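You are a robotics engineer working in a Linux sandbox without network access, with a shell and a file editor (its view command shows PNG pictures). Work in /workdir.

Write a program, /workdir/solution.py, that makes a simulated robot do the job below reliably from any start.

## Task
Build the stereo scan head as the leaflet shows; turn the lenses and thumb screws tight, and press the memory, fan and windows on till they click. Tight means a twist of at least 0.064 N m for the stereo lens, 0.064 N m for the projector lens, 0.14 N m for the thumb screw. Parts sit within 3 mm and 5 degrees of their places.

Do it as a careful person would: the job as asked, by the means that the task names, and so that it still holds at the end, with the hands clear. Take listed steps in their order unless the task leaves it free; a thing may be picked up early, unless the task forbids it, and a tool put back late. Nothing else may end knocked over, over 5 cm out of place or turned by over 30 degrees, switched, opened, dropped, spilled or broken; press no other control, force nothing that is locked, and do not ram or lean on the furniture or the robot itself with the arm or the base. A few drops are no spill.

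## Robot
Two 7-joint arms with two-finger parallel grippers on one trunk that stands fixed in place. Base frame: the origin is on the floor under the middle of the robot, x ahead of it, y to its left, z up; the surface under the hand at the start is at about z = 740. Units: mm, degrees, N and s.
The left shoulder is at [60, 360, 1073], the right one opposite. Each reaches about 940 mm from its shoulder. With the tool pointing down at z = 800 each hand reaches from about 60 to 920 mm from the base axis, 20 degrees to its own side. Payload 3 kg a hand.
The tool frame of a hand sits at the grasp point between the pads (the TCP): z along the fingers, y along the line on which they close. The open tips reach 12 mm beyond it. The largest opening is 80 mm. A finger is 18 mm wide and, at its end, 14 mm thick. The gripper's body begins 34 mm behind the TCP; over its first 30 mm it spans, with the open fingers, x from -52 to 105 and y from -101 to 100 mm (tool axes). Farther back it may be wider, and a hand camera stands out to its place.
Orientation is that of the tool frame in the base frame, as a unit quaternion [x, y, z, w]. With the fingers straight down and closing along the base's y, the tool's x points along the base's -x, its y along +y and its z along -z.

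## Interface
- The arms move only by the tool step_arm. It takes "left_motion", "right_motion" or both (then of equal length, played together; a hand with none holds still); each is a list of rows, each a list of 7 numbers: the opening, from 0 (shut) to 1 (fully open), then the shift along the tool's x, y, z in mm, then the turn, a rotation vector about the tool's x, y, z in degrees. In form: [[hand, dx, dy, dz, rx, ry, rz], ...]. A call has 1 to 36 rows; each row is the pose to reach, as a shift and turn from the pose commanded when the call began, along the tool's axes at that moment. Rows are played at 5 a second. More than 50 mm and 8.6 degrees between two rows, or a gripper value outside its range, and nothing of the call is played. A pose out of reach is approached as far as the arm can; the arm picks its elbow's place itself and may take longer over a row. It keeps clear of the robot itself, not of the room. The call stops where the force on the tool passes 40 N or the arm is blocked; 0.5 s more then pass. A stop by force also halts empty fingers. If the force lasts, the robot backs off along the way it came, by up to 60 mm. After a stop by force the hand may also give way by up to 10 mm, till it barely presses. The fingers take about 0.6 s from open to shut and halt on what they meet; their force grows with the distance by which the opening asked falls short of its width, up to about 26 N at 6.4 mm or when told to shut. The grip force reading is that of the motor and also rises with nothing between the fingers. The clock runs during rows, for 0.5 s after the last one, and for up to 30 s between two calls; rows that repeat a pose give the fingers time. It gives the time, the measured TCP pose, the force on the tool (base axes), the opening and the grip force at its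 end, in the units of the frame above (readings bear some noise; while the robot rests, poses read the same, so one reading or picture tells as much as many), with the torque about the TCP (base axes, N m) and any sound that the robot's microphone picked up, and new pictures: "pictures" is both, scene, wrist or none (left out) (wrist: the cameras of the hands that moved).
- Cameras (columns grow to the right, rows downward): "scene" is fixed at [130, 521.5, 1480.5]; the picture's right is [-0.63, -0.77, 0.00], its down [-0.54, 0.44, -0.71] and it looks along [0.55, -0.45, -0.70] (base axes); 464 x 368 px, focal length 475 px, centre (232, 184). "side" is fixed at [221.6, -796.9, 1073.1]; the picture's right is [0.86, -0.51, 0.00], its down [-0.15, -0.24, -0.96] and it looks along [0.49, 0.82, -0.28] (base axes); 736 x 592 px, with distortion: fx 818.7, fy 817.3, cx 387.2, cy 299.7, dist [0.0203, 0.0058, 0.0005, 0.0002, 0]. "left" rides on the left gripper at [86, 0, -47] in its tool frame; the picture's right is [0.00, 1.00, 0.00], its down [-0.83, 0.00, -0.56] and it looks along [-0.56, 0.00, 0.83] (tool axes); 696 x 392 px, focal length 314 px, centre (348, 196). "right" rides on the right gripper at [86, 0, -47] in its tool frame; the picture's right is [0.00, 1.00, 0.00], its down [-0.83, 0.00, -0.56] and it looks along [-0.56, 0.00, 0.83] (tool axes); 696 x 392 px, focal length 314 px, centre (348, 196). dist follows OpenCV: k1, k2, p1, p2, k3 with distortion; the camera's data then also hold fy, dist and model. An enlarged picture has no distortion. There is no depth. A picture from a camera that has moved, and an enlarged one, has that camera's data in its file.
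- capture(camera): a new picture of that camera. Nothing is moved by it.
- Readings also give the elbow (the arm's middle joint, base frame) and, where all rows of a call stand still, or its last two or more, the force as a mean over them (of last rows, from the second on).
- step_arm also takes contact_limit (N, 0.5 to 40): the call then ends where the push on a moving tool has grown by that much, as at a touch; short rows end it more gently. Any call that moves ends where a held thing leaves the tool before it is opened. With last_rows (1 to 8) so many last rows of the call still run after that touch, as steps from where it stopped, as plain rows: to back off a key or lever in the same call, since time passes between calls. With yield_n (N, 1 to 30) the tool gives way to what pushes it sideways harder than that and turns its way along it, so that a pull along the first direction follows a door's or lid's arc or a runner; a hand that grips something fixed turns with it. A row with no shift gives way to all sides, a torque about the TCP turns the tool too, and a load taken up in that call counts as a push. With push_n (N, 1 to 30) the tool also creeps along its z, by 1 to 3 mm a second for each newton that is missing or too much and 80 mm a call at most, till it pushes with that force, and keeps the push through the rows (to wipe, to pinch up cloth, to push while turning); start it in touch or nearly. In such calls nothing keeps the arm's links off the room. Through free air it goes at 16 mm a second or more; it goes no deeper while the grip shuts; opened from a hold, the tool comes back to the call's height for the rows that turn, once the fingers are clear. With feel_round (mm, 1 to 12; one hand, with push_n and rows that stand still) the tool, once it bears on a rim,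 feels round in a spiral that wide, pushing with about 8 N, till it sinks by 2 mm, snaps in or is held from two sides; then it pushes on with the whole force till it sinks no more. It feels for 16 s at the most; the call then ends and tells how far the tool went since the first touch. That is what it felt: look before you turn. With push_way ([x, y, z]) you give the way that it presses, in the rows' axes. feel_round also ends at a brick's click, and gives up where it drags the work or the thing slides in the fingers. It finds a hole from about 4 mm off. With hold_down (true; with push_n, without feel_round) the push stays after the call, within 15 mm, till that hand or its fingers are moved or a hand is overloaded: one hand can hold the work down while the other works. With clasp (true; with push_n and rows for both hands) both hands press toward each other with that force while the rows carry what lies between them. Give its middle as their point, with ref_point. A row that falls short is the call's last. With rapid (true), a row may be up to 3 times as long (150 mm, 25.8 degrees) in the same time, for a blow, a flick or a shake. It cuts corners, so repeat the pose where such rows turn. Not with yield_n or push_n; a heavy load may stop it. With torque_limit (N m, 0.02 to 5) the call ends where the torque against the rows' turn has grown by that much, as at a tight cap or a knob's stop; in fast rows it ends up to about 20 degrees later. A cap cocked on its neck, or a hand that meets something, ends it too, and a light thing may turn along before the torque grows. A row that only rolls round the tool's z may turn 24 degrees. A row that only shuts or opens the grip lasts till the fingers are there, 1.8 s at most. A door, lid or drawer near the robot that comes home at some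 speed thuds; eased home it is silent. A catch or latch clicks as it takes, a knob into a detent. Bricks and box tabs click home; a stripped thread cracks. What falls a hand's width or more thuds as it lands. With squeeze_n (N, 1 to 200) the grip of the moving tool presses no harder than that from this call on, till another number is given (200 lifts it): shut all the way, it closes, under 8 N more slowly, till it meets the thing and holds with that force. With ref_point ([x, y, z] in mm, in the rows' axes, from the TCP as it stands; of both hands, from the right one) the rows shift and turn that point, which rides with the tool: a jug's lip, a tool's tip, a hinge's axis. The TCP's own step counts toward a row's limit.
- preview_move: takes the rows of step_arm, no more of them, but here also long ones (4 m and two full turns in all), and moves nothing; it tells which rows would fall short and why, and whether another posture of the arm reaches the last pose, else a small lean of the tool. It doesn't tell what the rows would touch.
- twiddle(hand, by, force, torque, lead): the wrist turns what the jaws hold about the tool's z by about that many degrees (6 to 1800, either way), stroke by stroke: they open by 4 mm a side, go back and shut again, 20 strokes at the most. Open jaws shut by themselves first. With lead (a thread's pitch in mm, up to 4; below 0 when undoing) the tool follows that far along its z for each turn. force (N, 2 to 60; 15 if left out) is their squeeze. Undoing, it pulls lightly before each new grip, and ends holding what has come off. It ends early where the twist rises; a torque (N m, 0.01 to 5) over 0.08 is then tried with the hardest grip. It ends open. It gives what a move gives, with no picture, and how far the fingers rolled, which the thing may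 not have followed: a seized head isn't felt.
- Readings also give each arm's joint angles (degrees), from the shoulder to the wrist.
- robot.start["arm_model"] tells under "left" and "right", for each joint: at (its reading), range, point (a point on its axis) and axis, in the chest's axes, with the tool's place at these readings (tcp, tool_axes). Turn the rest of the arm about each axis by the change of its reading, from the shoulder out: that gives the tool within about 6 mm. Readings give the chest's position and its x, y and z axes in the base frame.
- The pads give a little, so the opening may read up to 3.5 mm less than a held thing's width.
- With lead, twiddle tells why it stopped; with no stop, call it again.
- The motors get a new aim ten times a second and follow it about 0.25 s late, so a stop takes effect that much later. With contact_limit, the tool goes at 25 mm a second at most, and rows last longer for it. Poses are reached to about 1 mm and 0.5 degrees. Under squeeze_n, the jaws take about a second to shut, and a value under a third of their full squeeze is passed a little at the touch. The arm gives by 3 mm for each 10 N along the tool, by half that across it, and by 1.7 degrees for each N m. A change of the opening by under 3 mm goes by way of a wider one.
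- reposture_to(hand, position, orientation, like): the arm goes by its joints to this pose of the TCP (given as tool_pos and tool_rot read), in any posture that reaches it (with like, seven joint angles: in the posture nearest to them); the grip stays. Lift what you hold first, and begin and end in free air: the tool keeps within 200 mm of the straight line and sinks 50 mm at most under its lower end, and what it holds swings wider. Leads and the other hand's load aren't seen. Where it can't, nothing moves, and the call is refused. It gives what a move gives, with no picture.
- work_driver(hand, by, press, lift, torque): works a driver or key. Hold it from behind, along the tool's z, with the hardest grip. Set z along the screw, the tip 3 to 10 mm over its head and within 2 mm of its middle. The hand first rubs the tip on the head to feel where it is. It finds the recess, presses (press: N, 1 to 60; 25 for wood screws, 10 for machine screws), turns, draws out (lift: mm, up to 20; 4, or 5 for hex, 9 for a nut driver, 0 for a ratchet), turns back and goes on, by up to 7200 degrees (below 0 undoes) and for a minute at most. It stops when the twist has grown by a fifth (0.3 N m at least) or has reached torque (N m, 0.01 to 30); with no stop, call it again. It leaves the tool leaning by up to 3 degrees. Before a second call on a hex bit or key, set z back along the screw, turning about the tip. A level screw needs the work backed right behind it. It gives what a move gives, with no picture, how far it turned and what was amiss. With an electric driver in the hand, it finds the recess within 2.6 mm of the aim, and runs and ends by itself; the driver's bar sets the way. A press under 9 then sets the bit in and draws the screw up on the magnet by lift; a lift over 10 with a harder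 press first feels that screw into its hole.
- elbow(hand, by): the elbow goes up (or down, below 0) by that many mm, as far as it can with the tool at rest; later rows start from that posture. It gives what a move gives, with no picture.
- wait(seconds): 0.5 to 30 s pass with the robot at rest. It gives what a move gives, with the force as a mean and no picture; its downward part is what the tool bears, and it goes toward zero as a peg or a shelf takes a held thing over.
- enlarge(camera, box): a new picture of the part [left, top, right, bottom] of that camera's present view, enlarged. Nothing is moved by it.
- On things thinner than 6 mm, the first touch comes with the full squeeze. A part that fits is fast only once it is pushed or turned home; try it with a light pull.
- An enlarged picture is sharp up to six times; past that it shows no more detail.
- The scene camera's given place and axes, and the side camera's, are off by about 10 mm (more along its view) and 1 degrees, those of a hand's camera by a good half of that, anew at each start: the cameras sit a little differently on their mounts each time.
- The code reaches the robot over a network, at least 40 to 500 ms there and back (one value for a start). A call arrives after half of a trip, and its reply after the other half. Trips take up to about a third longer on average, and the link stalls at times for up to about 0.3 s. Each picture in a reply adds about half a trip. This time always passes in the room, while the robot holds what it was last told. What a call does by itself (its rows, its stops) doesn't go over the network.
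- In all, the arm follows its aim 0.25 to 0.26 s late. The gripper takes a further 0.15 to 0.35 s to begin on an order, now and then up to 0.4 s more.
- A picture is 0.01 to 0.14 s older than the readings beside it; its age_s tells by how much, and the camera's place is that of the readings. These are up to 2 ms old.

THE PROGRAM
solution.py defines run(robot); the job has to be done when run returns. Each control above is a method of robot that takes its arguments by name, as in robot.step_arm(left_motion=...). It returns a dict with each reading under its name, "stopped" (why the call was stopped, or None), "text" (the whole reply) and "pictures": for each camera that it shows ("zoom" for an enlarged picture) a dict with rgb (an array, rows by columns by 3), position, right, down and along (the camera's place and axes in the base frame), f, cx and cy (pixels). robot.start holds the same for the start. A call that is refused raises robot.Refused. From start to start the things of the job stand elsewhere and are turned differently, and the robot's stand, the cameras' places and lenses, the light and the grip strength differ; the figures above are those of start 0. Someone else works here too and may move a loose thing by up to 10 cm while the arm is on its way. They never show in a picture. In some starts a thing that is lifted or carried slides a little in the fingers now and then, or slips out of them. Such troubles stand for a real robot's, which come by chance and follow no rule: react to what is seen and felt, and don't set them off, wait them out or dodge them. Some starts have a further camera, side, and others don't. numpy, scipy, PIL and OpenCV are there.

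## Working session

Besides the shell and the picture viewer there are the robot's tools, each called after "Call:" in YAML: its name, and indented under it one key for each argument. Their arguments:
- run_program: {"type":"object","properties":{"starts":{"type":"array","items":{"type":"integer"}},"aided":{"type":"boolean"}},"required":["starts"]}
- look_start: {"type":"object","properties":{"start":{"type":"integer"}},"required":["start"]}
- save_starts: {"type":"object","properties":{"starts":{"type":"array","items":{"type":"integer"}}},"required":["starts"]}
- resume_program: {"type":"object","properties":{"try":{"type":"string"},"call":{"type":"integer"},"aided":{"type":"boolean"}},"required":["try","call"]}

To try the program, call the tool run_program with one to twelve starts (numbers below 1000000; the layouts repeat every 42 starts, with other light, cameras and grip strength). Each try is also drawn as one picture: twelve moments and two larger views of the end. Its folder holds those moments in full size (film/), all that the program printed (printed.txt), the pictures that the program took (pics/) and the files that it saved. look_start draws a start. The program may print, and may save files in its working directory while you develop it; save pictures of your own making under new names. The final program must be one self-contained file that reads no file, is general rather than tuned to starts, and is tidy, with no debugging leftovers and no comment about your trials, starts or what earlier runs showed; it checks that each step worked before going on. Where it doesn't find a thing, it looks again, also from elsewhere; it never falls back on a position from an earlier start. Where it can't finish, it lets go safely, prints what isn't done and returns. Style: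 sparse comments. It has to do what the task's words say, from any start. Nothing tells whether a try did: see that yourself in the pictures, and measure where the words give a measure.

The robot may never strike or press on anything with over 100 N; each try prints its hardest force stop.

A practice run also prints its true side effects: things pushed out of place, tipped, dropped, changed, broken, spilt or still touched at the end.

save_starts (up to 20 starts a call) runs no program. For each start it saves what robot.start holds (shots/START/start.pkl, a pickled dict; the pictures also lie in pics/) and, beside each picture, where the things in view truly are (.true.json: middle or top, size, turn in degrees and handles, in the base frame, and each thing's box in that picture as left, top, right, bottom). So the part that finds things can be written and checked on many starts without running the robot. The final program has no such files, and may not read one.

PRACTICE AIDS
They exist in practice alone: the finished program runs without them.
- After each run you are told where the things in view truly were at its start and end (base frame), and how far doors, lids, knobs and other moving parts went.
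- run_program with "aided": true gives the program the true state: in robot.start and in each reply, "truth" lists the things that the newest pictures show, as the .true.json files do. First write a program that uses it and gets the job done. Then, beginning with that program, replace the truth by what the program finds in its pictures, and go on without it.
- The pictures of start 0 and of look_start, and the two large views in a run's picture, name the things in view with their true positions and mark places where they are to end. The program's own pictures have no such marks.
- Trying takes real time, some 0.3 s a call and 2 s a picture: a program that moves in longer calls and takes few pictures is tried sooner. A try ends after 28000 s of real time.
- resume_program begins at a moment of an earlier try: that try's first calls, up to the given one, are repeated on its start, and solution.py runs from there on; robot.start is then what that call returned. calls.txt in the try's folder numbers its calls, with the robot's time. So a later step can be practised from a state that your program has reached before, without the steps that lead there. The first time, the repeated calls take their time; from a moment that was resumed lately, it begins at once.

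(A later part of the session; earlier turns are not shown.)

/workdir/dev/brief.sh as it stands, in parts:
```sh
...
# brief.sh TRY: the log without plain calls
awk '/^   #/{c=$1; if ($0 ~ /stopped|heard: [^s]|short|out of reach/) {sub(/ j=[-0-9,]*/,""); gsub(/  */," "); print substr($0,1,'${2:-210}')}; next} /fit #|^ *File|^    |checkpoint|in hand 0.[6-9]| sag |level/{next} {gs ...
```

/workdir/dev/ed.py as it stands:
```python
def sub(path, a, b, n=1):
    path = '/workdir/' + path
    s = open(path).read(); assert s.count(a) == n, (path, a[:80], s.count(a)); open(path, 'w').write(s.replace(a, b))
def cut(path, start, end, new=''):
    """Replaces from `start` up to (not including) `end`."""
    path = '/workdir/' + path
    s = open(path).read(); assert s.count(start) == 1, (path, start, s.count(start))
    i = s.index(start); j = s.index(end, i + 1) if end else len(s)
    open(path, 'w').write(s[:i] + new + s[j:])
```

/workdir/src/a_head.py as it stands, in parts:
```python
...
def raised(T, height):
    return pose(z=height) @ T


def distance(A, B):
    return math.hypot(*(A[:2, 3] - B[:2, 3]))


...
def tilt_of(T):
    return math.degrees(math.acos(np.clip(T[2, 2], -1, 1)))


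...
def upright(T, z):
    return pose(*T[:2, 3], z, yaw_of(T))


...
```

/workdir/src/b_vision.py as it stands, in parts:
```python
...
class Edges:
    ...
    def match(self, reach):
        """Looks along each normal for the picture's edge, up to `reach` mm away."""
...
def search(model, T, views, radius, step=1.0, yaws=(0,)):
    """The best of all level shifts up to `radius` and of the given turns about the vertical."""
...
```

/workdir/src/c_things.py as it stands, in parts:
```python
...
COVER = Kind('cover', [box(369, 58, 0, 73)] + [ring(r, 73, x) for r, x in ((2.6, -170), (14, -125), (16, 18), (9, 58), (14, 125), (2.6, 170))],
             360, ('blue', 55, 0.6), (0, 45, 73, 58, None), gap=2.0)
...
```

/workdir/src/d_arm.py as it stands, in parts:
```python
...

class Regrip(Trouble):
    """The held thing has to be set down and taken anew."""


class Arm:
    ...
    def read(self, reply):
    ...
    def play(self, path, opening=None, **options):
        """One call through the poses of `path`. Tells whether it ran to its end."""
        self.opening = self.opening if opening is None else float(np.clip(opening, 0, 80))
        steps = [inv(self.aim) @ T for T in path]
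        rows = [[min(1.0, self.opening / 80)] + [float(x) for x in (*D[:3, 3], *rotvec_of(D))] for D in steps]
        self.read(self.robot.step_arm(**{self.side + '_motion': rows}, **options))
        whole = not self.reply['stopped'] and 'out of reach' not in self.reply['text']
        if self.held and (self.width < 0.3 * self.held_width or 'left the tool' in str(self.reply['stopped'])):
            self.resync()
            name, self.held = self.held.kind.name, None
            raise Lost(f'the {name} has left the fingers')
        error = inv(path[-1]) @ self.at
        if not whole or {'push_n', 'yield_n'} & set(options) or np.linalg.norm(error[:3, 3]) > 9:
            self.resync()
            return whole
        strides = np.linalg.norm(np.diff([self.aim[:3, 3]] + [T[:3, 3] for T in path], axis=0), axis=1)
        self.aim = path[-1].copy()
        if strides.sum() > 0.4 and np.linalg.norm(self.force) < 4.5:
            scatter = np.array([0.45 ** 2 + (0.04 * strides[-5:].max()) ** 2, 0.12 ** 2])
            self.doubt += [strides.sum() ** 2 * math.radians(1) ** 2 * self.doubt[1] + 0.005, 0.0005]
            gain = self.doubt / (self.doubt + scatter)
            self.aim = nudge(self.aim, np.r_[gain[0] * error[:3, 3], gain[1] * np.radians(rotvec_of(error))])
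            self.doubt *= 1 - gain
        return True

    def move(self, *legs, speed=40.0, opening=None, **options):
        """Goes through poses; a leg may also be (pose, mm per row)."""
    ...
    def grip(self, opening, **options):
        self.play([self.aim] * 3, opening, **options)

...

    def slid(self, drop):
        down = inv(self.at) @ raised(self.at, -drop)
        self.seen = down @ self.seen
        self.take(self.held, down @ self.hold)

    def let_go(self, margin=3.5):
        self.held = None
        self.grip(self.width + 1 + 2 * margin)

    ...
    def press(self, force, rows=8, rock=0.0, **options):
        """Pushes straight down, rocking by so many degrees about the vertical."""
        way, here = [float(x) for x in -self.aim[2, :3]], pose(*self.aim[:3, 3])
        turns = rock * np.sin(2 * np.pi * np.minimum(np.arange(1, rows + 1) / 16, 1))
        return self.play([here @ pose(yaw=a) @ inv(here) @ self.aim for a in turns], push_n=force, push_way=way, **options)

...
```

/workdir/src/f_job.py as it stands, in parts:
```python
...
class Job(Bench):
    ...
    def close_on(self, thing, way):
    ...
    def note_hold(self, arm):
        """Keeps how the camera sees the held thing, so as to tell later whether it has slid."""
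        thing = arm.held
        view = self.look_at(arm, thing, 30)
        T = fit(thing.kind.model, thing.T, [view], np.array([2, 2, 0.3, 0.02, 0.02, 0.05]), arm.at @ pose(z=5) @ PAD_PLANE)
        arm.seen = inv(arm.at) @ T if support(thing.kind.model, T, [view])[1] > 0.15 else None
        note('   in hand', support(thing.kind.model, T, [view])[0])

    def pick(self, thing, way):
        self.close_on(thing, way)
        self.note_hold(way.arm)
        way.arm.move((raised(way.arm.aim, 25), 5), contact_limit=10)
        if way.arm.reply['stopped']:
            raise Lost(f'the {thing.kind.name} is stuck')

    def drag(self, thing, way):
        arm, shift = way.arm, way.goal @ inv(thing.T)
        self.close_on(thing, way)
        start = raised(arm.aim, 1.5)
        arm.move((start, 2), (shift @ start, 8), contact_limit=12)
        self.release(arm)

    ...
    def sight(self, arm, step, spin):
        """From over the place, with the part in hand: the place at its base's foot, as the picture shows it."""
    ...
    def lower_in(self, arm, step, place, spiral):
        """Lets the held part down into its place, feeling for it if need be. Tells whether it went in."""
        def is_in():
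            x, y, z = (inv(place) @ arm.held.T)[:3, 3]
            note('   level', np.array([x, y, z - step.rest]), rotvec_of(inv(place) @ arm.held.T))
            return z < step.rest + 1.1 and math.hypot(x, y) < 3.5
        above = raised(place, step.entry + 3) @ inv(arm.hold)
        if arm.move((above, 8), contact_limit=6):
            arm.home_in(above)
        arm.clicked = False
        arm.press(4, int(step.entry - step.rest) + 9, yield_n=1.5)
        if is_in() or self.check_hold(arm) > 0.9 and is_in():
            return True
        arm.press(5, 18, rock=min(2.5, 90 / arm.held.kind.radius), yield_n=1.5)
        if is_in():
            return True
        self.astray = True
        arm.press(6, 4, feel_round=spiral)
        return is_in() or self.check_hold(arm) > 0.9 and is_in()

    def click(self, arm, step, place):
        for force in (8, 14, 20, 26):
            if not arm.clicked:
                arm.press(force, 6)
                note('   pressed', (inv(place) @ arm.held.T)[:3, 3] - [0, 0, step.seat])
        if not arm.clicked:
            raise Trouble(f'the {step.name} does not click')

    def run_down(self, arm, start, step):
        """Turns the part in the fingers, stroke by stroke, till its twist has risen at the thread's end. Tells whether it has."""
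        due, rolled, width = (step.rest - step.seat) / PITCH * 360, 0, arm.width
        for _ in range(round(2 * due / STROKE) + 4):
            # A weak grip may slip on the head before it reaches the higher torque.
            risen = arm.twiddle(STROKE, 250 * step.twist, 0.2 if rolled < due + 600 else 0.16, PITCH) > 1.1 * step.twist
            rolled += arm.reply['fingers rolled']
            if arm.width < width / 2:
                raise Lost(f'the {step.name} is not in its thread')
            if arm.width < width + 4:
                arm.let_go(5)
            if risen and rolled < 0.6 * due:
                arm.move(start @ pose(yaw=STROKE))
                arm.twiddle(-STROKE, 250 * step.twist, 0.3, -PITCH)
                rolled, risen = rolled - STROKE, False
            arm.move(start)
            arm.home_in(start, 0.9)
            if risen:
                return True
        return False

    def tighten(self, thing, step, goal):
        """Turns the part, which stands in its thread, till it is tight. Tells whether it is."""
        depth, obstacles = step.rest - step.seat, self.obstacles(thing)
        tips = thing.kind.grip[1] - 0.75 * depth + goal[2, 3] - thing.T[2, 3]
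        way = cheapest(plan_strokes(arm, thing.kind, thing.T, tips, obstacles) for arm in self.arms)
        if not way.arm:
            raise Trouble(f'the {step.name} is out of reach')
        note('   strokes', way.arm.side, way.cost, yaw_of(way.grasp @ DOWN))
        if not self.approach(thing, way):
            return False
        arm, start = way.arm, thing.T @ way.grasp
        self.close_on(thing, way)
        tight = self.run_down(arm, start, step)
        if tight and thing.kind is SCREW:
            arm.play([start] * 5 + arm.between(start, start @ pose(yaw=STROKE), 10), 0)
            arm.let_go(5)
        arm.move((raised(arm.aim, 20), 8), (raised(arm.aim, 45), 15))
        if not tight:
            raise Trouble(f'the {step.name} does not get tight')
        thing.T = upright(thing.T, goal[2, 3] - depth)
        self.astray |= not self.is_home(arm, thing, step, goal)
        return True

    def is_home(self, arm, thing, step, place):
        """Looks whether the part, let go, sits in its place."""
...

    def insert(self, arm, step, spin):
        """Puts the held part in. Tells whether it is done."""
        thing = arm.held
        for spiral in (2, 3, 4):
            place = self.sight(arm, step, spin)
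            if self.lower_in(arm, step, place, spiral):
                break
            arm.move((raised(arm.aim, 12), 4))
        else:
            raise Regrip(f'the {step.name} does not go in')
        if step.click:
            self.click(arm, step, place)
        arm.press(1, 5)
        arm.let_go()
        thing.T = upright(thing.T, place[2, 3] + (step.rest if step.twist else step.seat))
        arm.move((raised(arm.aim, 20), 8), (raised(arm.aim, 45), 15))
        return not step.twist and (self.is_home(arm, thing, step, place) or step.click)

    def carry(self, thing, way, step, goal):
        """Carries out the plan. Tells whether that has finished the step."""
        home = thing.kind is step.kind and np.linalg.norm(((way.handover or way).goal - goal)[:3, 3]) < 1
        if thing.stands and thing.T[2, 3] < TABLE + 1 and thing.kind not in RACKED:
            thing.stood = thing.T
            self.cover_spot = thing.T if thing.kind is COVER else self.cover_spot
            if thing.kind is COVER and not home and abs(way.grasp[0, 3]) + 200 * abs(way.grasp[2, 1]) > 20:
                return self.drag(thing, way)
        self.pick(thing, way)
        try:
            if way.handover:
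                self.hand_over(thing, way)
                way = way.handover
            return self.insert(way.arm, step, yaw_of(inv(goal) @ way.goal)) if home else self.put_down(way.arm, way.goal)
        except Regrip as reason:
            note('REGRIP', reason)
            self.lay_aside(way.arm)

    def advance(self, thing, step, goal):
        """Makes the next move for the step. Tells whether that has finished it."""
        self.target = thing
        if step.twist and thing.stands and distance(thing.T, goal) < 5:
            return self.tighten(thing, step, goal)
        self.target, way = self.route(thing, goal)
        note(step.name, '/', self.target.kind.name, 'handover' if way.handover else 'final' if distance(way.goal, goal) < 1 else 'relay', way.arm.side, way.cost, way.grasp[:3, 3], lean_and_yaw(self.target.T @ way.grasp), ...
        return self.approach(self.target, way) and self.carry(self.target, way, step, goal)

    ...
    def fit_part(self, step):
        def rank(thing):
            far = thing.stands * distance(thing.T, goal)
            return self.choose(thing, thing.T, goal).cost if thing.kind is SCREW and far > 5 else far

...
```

```bash
cd /workdir; for s in 43 49 51 46; do echo -n "$s: "; awk '/^TRIAL/{printf "%s(%.1f,%.1f,%.1f)", substr($2,1,1) substr($3,1,1), $(NF-2), $(NF-1), $NF} /push_n.: 4, .yield/{printf "a"} /push_n.: 5, .yield/{printf "w"} /feel_round/{printf "F"} /^OUTCOME/{printf "%s ", ($2=="True"?"+":"-")} /== checkpoint/{printf "<%s %s> ", $3,$4} /REGRIP|LOST/{printf "{%s} ", $0}' runs/035_start$s/log.txt; echo; done; sed -n '/checkpoint cover/,$p' runs/035_start43/log.txt | sed -e 's/ j=[-0-9,]*//' -e 's/  */ /g' -e 's/step_arm //' -e 's/array//' | grep -n -B38 -A6 "passed its limit" | grep -v -E " #[0-9]+ . 4 t" | cut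 -c1-200
```

```text
43: <survey call> b-(-0.7,-0.1,-0.8){LOST the processor board has left the fingers} <seek call> b0(0.8,1.0,-0.1)a+ b-(-0.8,1.0,0.2)a+ b-(-1.0,0.1,0.5)a+ b-(-1.1,-0.6,-0.3)a+ b-(-1.1,-0.8,0.2)a+ b-(-0.7,-0.2,-0.8)a+ b0(0.1,0.7,-0.5)aw+ b-(-0.6,-0.3,-1.2)a+ b-(-0.8,-0.7,0.4)a+ b-(-0.6,-1.0,0.2)a+ a<board call> lc(-1.0,-0.4,0.4)a+ lc(1.0,0.6,-0.3)a+ lc(-0.8,0.1,-0.5)a+ lc(1.1,-0.8,0.3)aw+ lc(-0.1,0.9,-0.5)a+ a<left camera> a<right camera> a<left lens> a<cover call> ls(-1.5,0.0,1.1)a+ ls(-0.2,0.9,1.1)aw+ {REGRIP the cover is not where it was} {LOST the thumb screw has left the fingers} <seek call> 
49: <survey call> b0(0.0,1.0,1.1)a+ b0(1.0,0.4,0.6)aw+ b-(-1.1,-0.6,0.5)a+ b-(-0.9,1.1,1.3)aw+ b-(-0.4,-1.3,-1.1)a+ b1(1.0,0.9,-1.2)aw+ b0(0.6,0.4,0.4)aw+ b1(1.4,-0.6,0.6)aw+ b-(-1.2,0.4,1.0)aw+ b1(1.1,0.1,-0.5){LOST the processor board has left the fingers} <seek call> b-(-0.5,-1.1,0.0)a+ b1(1.1,0.3,0.6)a+ b0(0.1,-1.5,-0.6)aw+ b-(-1.2,-0.5,0.2)a+ b0(0.2,1.4,-0.8)a+ b1(1.5,-0.1,1.0)a+ b-(-0.9,0.5,0.7)aw+ b0(0.3,-0.6,0.6)a+ b-(-0.2,1.3,-0.3)a+ b0(0.1,-0.9,1.0)a+ a<board call> lc(0.2,-0.8,-0.3)a+ lc(-0.1,0.8,-0.1)a+ lc(0.9,0.1,-0.9)a+ lc(1.1,-0.1,-0.9)a+ lc(-0.5,-0.6,-0.8)a+ aw<left camera> a<right camera> {LOST the stereo lens has left the fingers} <seek call> <route call> {LOST the stereo lens has left the fingers} <seek call> <route call> a<left lens> a<cover call> {LOST the thumb screw has left the fingers} <seek call> <route call> ls(-0.1,0.9,1.0)a+ ls(1.0,-0.5,0.9)a+ ls(-1.0,0.9,1.0)awF+ ls(-0.1,-1.1,0.1)a+ ls(0.5,-0.8,1.0)a+ a<left screw> a<right screw> 
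51: <survey call> {LOST the processor board is not where it was} <seek call> b0(0.7,0.7,-0.1)a+ b1(1.0,-0.4,-0.4)a+ b-(-0.8,0.1,0.3)a+ b-(-0.6,0.3,0.4)a+ b-(-0.7,0.3,1.1)aw+ b0(0.0,-1.1,-0.9)a+ b0(0.8,-1.1,0.9)a+ b-(-1.2,0.8,-0.3)aw+ b-(-1.3,0.7,0.8)aw+ b-(-0.7,-0.6,0.1)a+ a<board call> {LOST the camera module has left the fingers} <seek call> lc(0.8,-0.7,0.3)a+ lc(0.1,-1.4,-0.8)a+ lc(0.8,-0.6,0.4)a+ lc(-0.7,-0.4,0.5)a+ lc(-0.8,0.0,-0.8)a+ a<left camera> a<right camera> a<left lens> a<cover call> ls(0.7,0.7,-1.2)a+ ls(-0.3,-0.5,-0.8)a+ ls(-0.9,1.1,-0.9)a+ ls(0.6,0.1,0.9)a+ ls(-0.8,0.8,0.9)a+ a<left screw> a<right screw> 
46: <survey call> b0(0.3,1.1,-0.6)aw+ b-(-1.1,-0.4,0.5)a+ b0(0.6,0.2,-0.1)a+ b0(0.1,1.0,-0.6)aw+ b0(0.1,-0.6,-0.0)a+ b-(-0.0,1.1,-0.0)a+ b0(0.3,0.6,0.3)aw+ b-(-0.5,0.8,0.2)a+ b0(0.5,0.5,-0.7)a+ b-(-0.7,-0.4,0.3)a+ a<board call> lc(0.0,0.6,-0.7)a+ lc(0.8,-0.7,-0.3)a+ lc(-1.1,0.6,-1.1)a+ lc(-0.1,-0.9,-0.8)a+ lc(-0.2,1.0,0.1)a+ a<left camera> a<right camera> a<left lens> awFawFawF{REGRIP the cover does not go in} a<cover call> ls(0.7,1.0,0.2)a+ ls(-0.8,-0.4,-0.8)a+ ls(1.4,-0.4,-0.3)a+ ls(-1.1,-0.3,1.0)a+ ls(1.1,0.7,0.7)a+ a<left screw> a{LOST the thumb screw has left the fingers} <seek call> <route call> {LOST the thumb screw is stuck} <seek call> <route call> {LOST the thumb screw is stuck} <seek call> <route call> {LOST the thumb screw is stuck} <seek call> <route call> {LOST the thumb screw is stuck} <seek call> <route call> a<right screw> 
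12- in hand 0.80
13- #385 l 7 {'contact_limit': 10} t=848 p=[842.6 354.1 800.9] F=[-0.2 -0.5 -0.3] M=0.000 g=44 w=20.3 
14- #386 l 17 t=852 p=[684.1 192.9 893.9] F=[-0.1 -0.8 -0.2] M=0.040 g=44 w=20.3 
15- fit #387 ['SCREW'] moved [ 0.01 -0.01 0.01] [ 0. -0. -0.] support 0.72 0.72
16- sag -0.01 0.72
17- fit #388 ['COVER'] moved [ 0.28 -0.1 -0. ] [-0. -0. 0.] support 0.76 0.31
18-TRIAL left screw -1.48 0.03 1.08
19- #389 l 7 {'contact_limit': 6} t=855 p=[684.8 192.4 861.4] F=[ 0.2 0.3 -0.9] M=0.020 g=44 w=20.3 
24- #394 l 15 {'push_n': 4, 'yield_n': 1.5} t=864 p=[684.6 193.4 851.4] F=[ 1.5 -1.7 2.7] M=0.010 g=44 w=20.5 
25- level [-0.01 -0.03 -1.1 ] [ 0.22 -0.07 -0.11]
26-OUTCOME True
27- #395 l 6 t=866 p=[684.1 193.8 865.9] F=[ 0.1 -0.3 -0.3] M=0.020 g=44 w=20.5 
28- #396 l 5 t=868 p=[684.9 192.6 893.4] F=[-0.9 0.3 0.2] M=0.020 g=43 w=20.5 
29- fit #397 ['SCREW'] moved [ 0.01 -0.01 0.02] [0. 0. 0.] support 0.74 0.74
30- sag -0.02 0.74
31- fit #398 ['COVER'] moved [-0.02 0.16 -0. ] [ 0. -0. 0.] support 0.69 0.37
32-TRIAL left screw -0.19 0.87 1.10
33- #399 l 6 {'contact_limit': 6} t=871 p=[685.2 192. 860.9] F=[ 0.5 1.1 -1.1] M=0.030 g=44 w=20.5 
35- #401 l 15 {'push_n': 4, 'yield_n': 1.5} t=876 p=[684.3 192.2 859.1] F=[-1.5 1.6 3.9] M=-0.010 g=44 w=20.5 
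36- level [-0.01 -0.22 6.6 ] [ 0. -0. 0.22]
37- fit #402 ['SCREW'] moved [ 0.01 0. -0.22] [ 0. -0. -0.] support 0.74 0.74
38- sag 0.22 0.74
39- #403 l 18 {'push_n': 5, 'yield_n': 1.5} t=880 p=[683.8 192.7 851.5] F=[-0.4 -0.4 6.6] M=-0.010 g=44 w=20.5 
40- level [-0.3 -0.91 -1. ] [-0.18 -0.19 -0.13]
41-OUTCOME True
42- #404 l 6 t=882 p=[682.3 191.2 860.1] F=[ -0.1 -4.3 -10.3] M=0.010 g=44 w=20.5 
43- #405 l 5 t=884 p=[683.4 191.8 888.1] F=[ 0.2 -3.8 -10.1] M=-0.050 g=44 w=20.5 
44- fit #406 ['SCREW'] moved [-0. 0.01 0. ] [-0. 0. -0.] support 0.55 0.74
45- sag 0.70 0.55
46- fit #407 ['COVER'] moved [ 0.14 -0.3 0. ] [0. 0. 0.] support 0.29 0.38
47- fit #407 ['COVER'] moved [ 0.06 0.24 -0. ] [ 0. -0. 0.18] support 0.27 0.35
48- wide sight 0.34 [-0.86 2.7 ] 0.00
49-REGRIP the cover is not where it was
50: #408 l 19 t=889 p=[517.9 0.4 852.1] F=[-6.7 4.4 1.5] M=0.000 g=44 w=20.4 stops so far: 1, the hardest at 43 N | stopped in row 17 (left hand): the force on the tool passed its limit at 43 N (the r
51- #409 l 14 t=892 p=[ 477.7 429.8 1031.7] F=[ 0.1 0.2 -0.4] M=-0.010 g=44 w=20.4 heard: thud, thud, thud, thud | stops so far: 1, the hardest at 43 N
52- #410 l 34 t=898 p=[519.6 -0.2 917.6] F=[ 1. -1. -0.7] M=0.020 g=34 w=0.3 heard: thud | stops so far: 1, the hardest at 43 N | stopped in row 28 (left hand): the held thing left the tool; the comma
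53-LOST the thumb screw has left the fingers
54- #411 l 3 t=900 p=[519.3 0.5 918.3] F=[-0.8 -0.5 0.5] M=0.020 g=0 w=9.9 stops so far: 1, the hardest at 43 N
55- #412 l 6 t=901 p=[519.6 2.2 958.3] F=[0.9 0. 0.4] M=-0.030 g=0 w=9.9 stops so far: 1, the hardest at 43 N
56-== checkpoint seek call 412
```

```bash
cd /workdir; c() { sed -e 's/ j=[-0-9,]*//' -e 's/  */ /g' -e 's/step_arm //' -e 's/array//' -e 's/M=[-0-9.]* g=[0-9]* //' | grep -v -E " #[0-9]+ . 4 t"; }; sed -n '/checkpoint left lens/,/checkpoint cover/p' runs/035_start46/log.txt | c | cut -c1-190 | head -42; echo; sed -n '/checkpoint left screw/,$p' runs/035_start46/log.txt | c | grep -v -E "^ (#[0-9]+ . [0-9]+ t=.* w=(79|80)|picture|place)" | cut -c1-200 | head -64
```

```text
== checkpoint left lens call 329
 #330 l 11 t=810 p=[ 477.4 429.2 1030.3] F=[ 0.2 -0.6 0.1] w=45.4 
 #331 r 22 t=815 p=[619.3 102.3 925.1] F=[ 0.8 -0.1 0. ] w=80.1 
 #333 r 8 t=818 p=[622.2 -74.7 923.9] F=[-0.8 -0.2 0.5] w=80.1 
 fit #334 ['CHASSIS'] moved [ 0.08 -0.33 0. ] [ 0. -0. 0.08] support 0.51 0.80
relocate 0.51 [ 0.08 -0.33] 0.08
cover / cover relay left 2.77 [-64.55 0. 70.99] (([-34.77, -4.01, 0. ]), 96.5777006516506) 8 58.00 None
 #335 r 11 t=826 p=[ 477. -433.4 1027.1] F=[ 0.3 -0.1 -0.3] w=80.1 
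 #336 l 28 t=833 p=[839. 73.5 854.5] F=[0.4 0. 0.9] w=74.5 
 fit #337 ['COVER'] moved [-0.07 0.92 -0. ] [ 0. -0. -0.] support 0.86 0.30
 #338 l 10 {'contact_limit': 8} t=837 p=[836. 71.3 811.1] F=[-0.3 0.2 -0.4] w=74.5 
 #341 l 3 t=842 p=[836.2 73.5 810.8] F=[-0.9 0.7 1. ] w=57.8 
 #342 l 13 {'contact_limit': 12} t=847 p=[767.7 114.1 812.1] F=[ 0.2 -0.1 -1.8] w=57.8 
 #343 l 10 {'push_n': 3} t=850 p=[767. 114.3 810.8] F=[-2.3 0.4 7. ] w=57.8 
 #344 l 4 {'push_n': 1} t=852 p=[766.8 114.4 810.8] F=[-1.1 -0.1 -0.5] w=57.8 
 #345 l 3 t=854 p=[766.9 114.4 810.8] F=[ 1.4 0.3 -0.5] w=68.7 
 #346 l 6 t=856 p=[767.3 113.7 845.3] F=[-0.2 -0.1 0.1] w=68.7 
cover / cover final left 0.30 [-0. 0. 71.] (([-0., -0., 0.]), -83.23065710707696) 7 58 None
 #347 l 24 t=862 p=[773.7 60.4 865.9] F=[ 0.4 -0.9 0.7] w=71.9 
 #348 l 7 t=865 p=[774.5 48.8 856.5] F=[-0.4 0.9 0.4] w=71.9 
 fit #349 ['COVER'] moved [ 0.4 -0.12 -0. ] [ 0. -0. -0.15] support 0.92 0.43
 #350 l 10 {'contact_limit': 8} t=869 p=[774.6 48.1 811.2] F=[ 0.1 0.8 -0.4] w=71.9 
 #353 l 3 t=875 p=[774.5 48.8 811.6] F=[ 0.3 -0.9 0. ] w=58.2 
 fit #354 ['COVER'] moved [-0.45 0.16 0.23] [ 0.31 -0.16 0.21] support 0.82 0.14
 in hand 0.82
 #355 l 7 {'contact_limit': 10} t=878 p=[774.4 49.3 836.2] F=[ 0.9 -0.2 -2. ] w=58.2 
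 #356 l 13 t=882 p=[649.3 15.3 923.1] F=[-0.2 0. -2.8] w=58.2 
 #357 l 12 {'contact_limit': 6} t=886 p=[648.4 15.5 841.4] F=[-0.4 0.4 -2.6] w=58.2 
 #364 l 21 {'push_n': 4, 'yield_n': 1.5} t=902 p=[649.1 15.9 830.4] F=[-0.7 0.3 1.6] w=58.2 
 level [-0.04 0.15 2.8 ] [-0. 0. -0.09]
 #365 l 18 {'push_n': 5, 'yield_n': 1.5} t=906 p=[648.8 15.8 830.4] F=[-0.3 -0.4 2.9] w=58.2 
 level [-0.15 -0.15 2.8 ] [ 0. 0.16 -0.25]
 #366 l 4 {'push_n': 6, 'feel_round': 2} t=923 p=[651.3 15.8 830.9] F=[-4.4 -5.5 4.5] w=58.2 the left tool went since the first touch: [2.6, 0.4, 0.6]
 level [0.36 0.83 3.32] [-1.22 -0.24 -1.06]
 #367 l 5 t=925 p=[653.6 20.4 839.5] F=[ 1. -1. -3.1] w=58.2 
 #368 l 8 t=928 p=[650.2 15.9 921.2] F=[-0.2 -0.3 -3.5] w=58.2 
 #369 l 12 {'contact_limit': 6} t=933 p=[648.7 15.8 842. ] F=[ 0. 0.3 -3.5] w=58.2 
 #370 l 21 {'push_n': 4, 'yield_n': 1.5} t=938 p=[649. 16.3 830.2] F=[0.8 1.2 1.9] w=58.2 
 level [-0.64 0.46 2.6 ] [ 0.33 0.16 -1.06]
 #371 l 18 {'push_n': 5, 'yield_n': 1.5} t=942 p=[649.1 16.3 830.2] F=[1.4 0.4 2.7] w=58.2 
 level [-0.74 0.46 2.6 ] [ 0.24 0.24 -1.06]
 #372 l 4 {'push_n': 6, 'feel_round': 3} t=960 p=[642.1 17.8 830.3] F=[3.1 1.7 0.2] w=58.2 the left tool went since the first touch: [-7.1, 1.4, -0.1]

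== checkpoint left screw call 554
right screw / thumb screw final left 4.34 [-0. -0.81 30.24] (([-3.01, -3.99, 0. ]), -36.96817842988531) 7 21.20 None
 #555 l 18 t=1556 p=[863.3 328.7 821.6] F=[-0.2 -0.2 -0.9] w=35.5 
 fit #556 ['SCREW'] moved [ 0.06 -0.31 0. ] [ 0. -0. -0.] support 0.67 0.93
 #557 l 10 {'contact_limit': 8} t=1560 p=[865.2 329.9 776.3] F=[-0.2 -0.8 0.7] w=35.5 
 #559 l 3 t=1563 p=[864.2 330.1 776.3] F=[ 0.6 0.2 -0.9] w=20.7 
 fit #560 ['SCREW'] moved [ 0.16 -2.71 1.61] [-0.14 -0.01 -0.02] support 0.84 0.57
 in hand 0.84
 #561 l 7 {'contact_limit': 10} t=1566 p=[865. 330.6 801. ] F=[-0.5 0.3 -0.7] w=20.1 
 #562 l 31 t=1574 p=[ 635.6 -152.7 894.1] F=[-0.2 0.2 0.3] w=20.1 
 fit #563 ['SCREW'] moved [-0. -0. -0.06] [-0. 0. -0.] support 0.82 0.79
 SLID 5.66 0.82
 fit #564 ['COVER'] moved [ 0.01 0.5 -0. ] [-0. 0. 0.] support 0.82 0.21
 #565 l 6 {'contact_limit': 6} t=1578 p=[ 635.6 -149.4 868. ] F=[-0.3 -0.8 0.3] w=20.1 
 #576 l 15 {'push_n': 4, 'yield_n': 1.5} t=1598 p=[ 635.7 -150.2 859.7] F=[-0.5 1.1 1. ] w=0.3 stopped in row 9 (left hand): the held thing left the tool; the commanded pose is now the measured one
LOST the thumb screw has left the fingers
 #577 l 3 t=1600 p=[ 635.7 -150.2 859.7] F=[-0.3 0.3 0.1] w=9.8 
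 #578 l 7 t=1602 p=[ 635.6 -150.6 898.8] F=[-0.4 -0.8 0.1] w=9.8 
== checkpoint seek call 578
 #579 l 16 t=1607 p=[ 481.2 430.9 1029.3] F=[-0.4 -0.1 0.6] w=9.8 
 sighting thumb screw 0.62 0.94 [ 635.7 -151.53 820.92] 2.57
== checkpoint route call 591
right screw / thumb screw final right 1.33 [ 0.35 -0. 27.74] (([-0., -0., 0.]), 74.29692418646148) 7 21.20 None
 #592 r 20 t=1671 p=[ 635.5 -151.2 893.8] F=[ 1. 0.2 -0.5] w=34.7 
 still there 0.87 0.80
 #594 r 10 {'contact_limit': 8} t=1676 p=[ 636.5 -150.2 847.5] F=[ 0.4 -0.4 -0.2] w=34.7 
 #596 r 3 t=1679 p=[ 635.7 -150.1 848.5] F=[-2.8 0.6 -0.6] w=20.6 
 fit #597 ['SCREW'] moved [ 2.59 -0.92 1.71] [-1.17 1.54 -0.04] support 0.75 0.60
 in hand 0.75
 #598 r 7 {'contact_limit': 10} t=1682 p=[ 635.5 -150.6 847.8] F=[-1.2 0.9 0.1] w=20.6 stopped in row 3 (right hand): the force on the tool changed by as much as was asked; the commanded pose now lies
LOST the thumb screw is stuck
 #599 r 3 t=1684 p=[ 636.3 -151.3 849.2] F=[ 0.1 -0.7 -0.3] w=29.5 
 #600 r 6 t=1686 p=[ 636.1 -149.5 890.4] F=[ 0. -1. 0.4] w=29.5 
== checkpoint seek call 600
 sighting thumb screw 0.63 0.94 [ 635.85 -151.83 821.09] 1.59
== checkpoint route call 612
right screw / thumb screw final right 1.23 [ 0.22 -0. 27.76] (([-0., -0., 0.]), 74.15893186102957) 7 21.20 None
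 #613 r 16 t=1749 p=[ 636.9 -152.2 894.9] F=[ 0.4 -0.6 0.4] w=35.4 
 still there 0.88 0.68
 #615 r 10 {'contact_limit': 8} t=1754 p=[ 635.6 -152. 848.8] F=[ 0.7 0.3 -1.1] w=35.4 
 #620 r 3 t=1763 p=[ 635.7 -150.5 848.9] F=[-2.7 1.1 -1. ] w=20.6 
 fit #621 ['SCREW'] moved [ 2.66 -0.9 1.48] [-1.06 0.52 -0.08] support 0.74 0.59
 in hand 0.74
 #622 r 7 {'contact_limit': 10} t=1765 p=[ 635. -151. 848.6] F=[-0.5 -0.7 -7.4] w=20.6 stopped in row 3 (right hand): the force on the tool changed by as much as was asked; the commanded pose now lies
LOST the thumb screw is stuck
 #623 r 3 t=1768 p=[ 635.3 -151. 848.6] F=[ 0.2 1.7 -0.3] w=29.7 
 #624 r 6 t=1770 p=[ 635.6 -151.3 891.5] F=[ 0.1 0. -0.2] w=29.7 
== checkpoint seek call 624
 sighting thumb screw 0.63 0.94 [ 635.34 -151.93 821.03] 1.39
== checkpoint route call 636
right screw / thumb screw final right 1.22 [ 0.19 -0. 27.76] (([ 0., -0., 0.]), 73.02209438363587) 7 21.20 None
 #637 r 17 t=1834 p=[ 635.2 -151.5 894.1] F=[-0.2 0.4 -0.9] w=35.3 
 still there 0.88 0.82
 #639 r 10 {'contact_limit': 8} t=1838 p=[ 636. -151. 848.4] F=[ 0.8 0.4 -0.6] w=35.3 
 #642 r 3 t=1844 p=[ 635.3 -151.7 848.7] F=[-2.6 1. 0.2] w=20.3 
 fit #643 ['SCREW'] moved [ 2.44 -0.58 1.35] [-0.66 0.45 0.03] support 0.72 0.55
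 in hand 0.72
 #644 r 7 {'contact_limit': 10} t=1846 p=[ 634.4 -152. 848.1] F=[-5. -0.1 -0.1] w=20.3 stopped in row 3 (right hand): the force on the tool changed by as much as was asked; the commanded pose now lies
LOST the thumb screw is stuck
 #645 r 3 t=1848 p=[ 635.6 -152.4 848.9] F=[ 0.8 -0.6 -0.5] w=29.6 
 #646 r 6 t=1850 p=[ 633.9 -150.7 887.6] F=[0. 0.1 0. ] w=29.6 
== checkpoint seek call 646
 sighting thumb screw 0.63 0.94 [ 634.52 -152.1 820.89] 1.50
== checkpoint route call 658
```

```bash
cd /workdir; python3 - <<'E'
import re,glob,collections,numpy as np
S=collections.defaultdict(list)
for f in glob.glob('runs/03[15]_start*/log.txt')+glob.glob('runs/029_start*/log.txt'):
    L=open(f).read().split('\n'); cur=None
    for i,l in enumerate(L):
        m=re.match(r'(.+) / (.+) (final|handover|relay) ',l)
        if m: cur=m[2]
        if l.startswith('   in hand') and 'stopped' not in L[i+1] and 'F=' in L[i+1]:
            S[cur=='cover'].append(float(re.search(r'F=\[([^]]*)\]',L[i+1])[1].split()[2]))
for k,v in S.items(): print(k,len(v),np.sort(v)[:8],np.mean(v),np.std(v))
import sys; sys.path.insert(0,'dev')
from ed import sub, cut
J='src/f_job.py'; A='src/d_arm.py'
sub(A,'''class Regrip(Trouble):''','''class Stuck(Lost):
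    """The thing in the fingers is fast to something."""


class Regrip(Trouble):''')
sub(A,'''    def slid(self''','''    def lift(self, by):
        """Straight up with the held thing, unless more than its weight comes along."""
        start = self.aim
        self.move((raised(start, by), 5), contact_limit=10)
        if self.reply['stopped'] or self.force[2] < (-6 if self.held.kind is COVER else -3.2):
            self.move((start, 5), contact_limit=10)
            raise Stuck(f'the {self.held.kind.name} is stuck')

    def slid(self''')
cut(J,"    def pick(self","    def drag(self")
sub(J,'''        if is_in():
            return True
        self.astray = True
''','''        if is_in() or not spiral:
            return is_in()
        self.astray = True
''')
cut(J,"    def click(self","    def run_down",'''    def click(self, arm):
        for force in (8, 14, 20, 26):
            if not arm.clicked:
                arm.press(force, 6)
        arm.press(1, 5)
        return arm.clicked

''')
cut(J,"    def insert(self","    def carry(self",'''    def leave(self, arm, step, place):
        """Lets go of the part in its place. Tells whether the step is done."""
        thing = arm.held
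        arm.press(1, 5)
        arm.let_go()
        thing.T = upright(thing.T, place[2, 3] + (step.rest if step.twist else step.seat))
        arm.move((raised(arm.aim, 20), 8), (raised(arm.aim, 45), 15))
        return not step.twist and (self.is_home(arm, thing, step, place) or step.click)

    def insert(self, arm, step, spin):
        """Puts the held part in. Tells whether the step is done."""
        for spiral in (0,) if step.kind is COVER else (0, 2, 4):
            place = self.sight(arm, step, spin)
            if self.lower_in(arm, step, place, spiral) and (not step.click or self.click(arm)):
                return self.leave(arm, step, place)
            arm.lift(15)
        raise Regrip(f'the {step.name} does not go in')

''')
sub(J,'''                arm.press(force, 6)
        arm.press(1, 5)
        return arm.clicked''','''                arm.press(force, 6)
        if not arm.clicked:
            arm.press(1, 5)
        return arm.clicked''')
sub(J,'''        self.pick(thing, way)
        try:
            if way.handover:''','''        self.close_on(thing, way)
        self.note_hold(way.arm)
        try:
            way.arm.lift(25)
        except Stuck:
            if not (home and step.click and distance(thing.T, goal) < 3):
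                raise
            way.arm.press(20, 6)
            return self.leave(way.arm, step, raised(goal, -step.rest))
        try:
            if way.handover:''')
sub(J,'''        if step.twist and thing.stands and distance(thing.T, goal) < 5:
            return''','''        if step.twist and tilt_of(thing.T) < 10 and distance(thing.T, goal) < 5 and thing.T[2, 3] < goal[2, 3] + 4:
            thing.T = upright(thing.T, goal[2, 3])
            return''')
sub(J,"tips = thing.kind.grip[1] - 0.75 * depth + goal[2, 3] - thing.T[2, 3]","tips = thing.kind.grip[1] - 0.75 * depth")
sub(J,"            far = thing.stands * distance(thing.T, goal)\n","            far = thing.stands * distance(thing.T, goal)\n") 
E
grep -n -A6 "^def upright\|^def distance" src/a_head.py; grep -n -A14 "^def settled" src/e_x_rescue.py; for s in 43 49 51 46; do echo -n "$s "; awk '/strokes (left|right)/{printf "\n%s %s: ", $2,$4} /twiddle/{match($0,/strokes: [0-9]+/); printf "%s", substr($0,RSTART+9,RLENGTH-9); if ($0 ~ /stopped/) {match($0,/stopped.*/); printf " [%s]", substr($0,RSTART+9,70)}}' runs/035_start$s/log.txt; echo; done
```

```text
False 394 [-11.4  -2.1  -2.   -1.9  -1.8  -1.7  -1.7  -1.7] -0.3954314720812183 0.7901226799458665
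True 31 [-4.1 -4.1 -3.8 -3.7 -3.6 -3.5 -3.4 -3.3] -2.8870967741935485 0.6041479927024241
42:def distance(A, B):
43-    return math.hypot(*(A[:2, 3] - B[:2, 3]))
44-
45-
46-def inv(T):
47-    return np.linalg.inv(T)
48-
--
70:def upright(T, z):
71-    return pose(*T[:2, 3], z, yaw_of(T))
72-
73-
74-def patch(xs, ys, zs):
75-    return np.stack(np.meshgrid(xs, ys, zs), -1).reshape(-1, 3).astype(float)
76-
103:def settled(kind, T):
104-    """The pose as seen, made exact where the thing lies flat, and on the table, the chassis or the cover."""
105-    half, flat = pose(z=kind.height / 2), lying_flat(kind, T)
106-    if kind.round:
107-        T = T @ pose(yaw=math.degrees(math.atan2(T[2, 1], T[2, 0])))
108-    if np.linalg.norm(rotvec_of(flat @ inv(T))) < 4.5:
109-        T = pose(*((T @ half)[:3, 3] - (flat @ half)[:3, 3])) @ flat
110-    lowest = T[2, 3] if tilt_of(T) < 0.1 else apply(T, kind.skin)[:, 2].min()
111-    gap = min(lowest - TABLE - np.array([0, 16, 73, 89]), key=abs)
112-    return raised(T, -gap) if abs(gap) < 2 or lowest < TABLE else T
113-
114-
115-def resting(kind, T, spot):
116-    """The pose T moved so that the thing touches the table, with its middle over the spot."""
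117-    points = apply(T, kind.skin)
43 
left 45.00: 2222222222 [the twist at the wrist rose to the torque asked for]
49 
left -90.00: 2222222222 [the twist at the wrist rose to the torque asked for]
left 60.00: 2222222222222222222 [the twist at the wrist rose to the torque asked for]
right -150.00: 2222222222222222222 [the twist at the wrist rose to the torque asked for]
51 
left 45.00: 2222222222 [the twist at the wrist rose to the torque asked for]
left 180.00: 2222222222222222222 [the twist at the wrist rose to the torque asked for]
right -15.00: 2222222222222222222 [the twist at the wrist rose to the torque asked for]
46 
left 15.00: 2222222222 [the twist at the wrist rose to the torque asked for]
left 90.00: 2222222222222222222 [the twist at the wrist rose to the torque asked for]
right -120.00: 2222222222222222222 [the twist at the wrist rose to the torque asked for]
```

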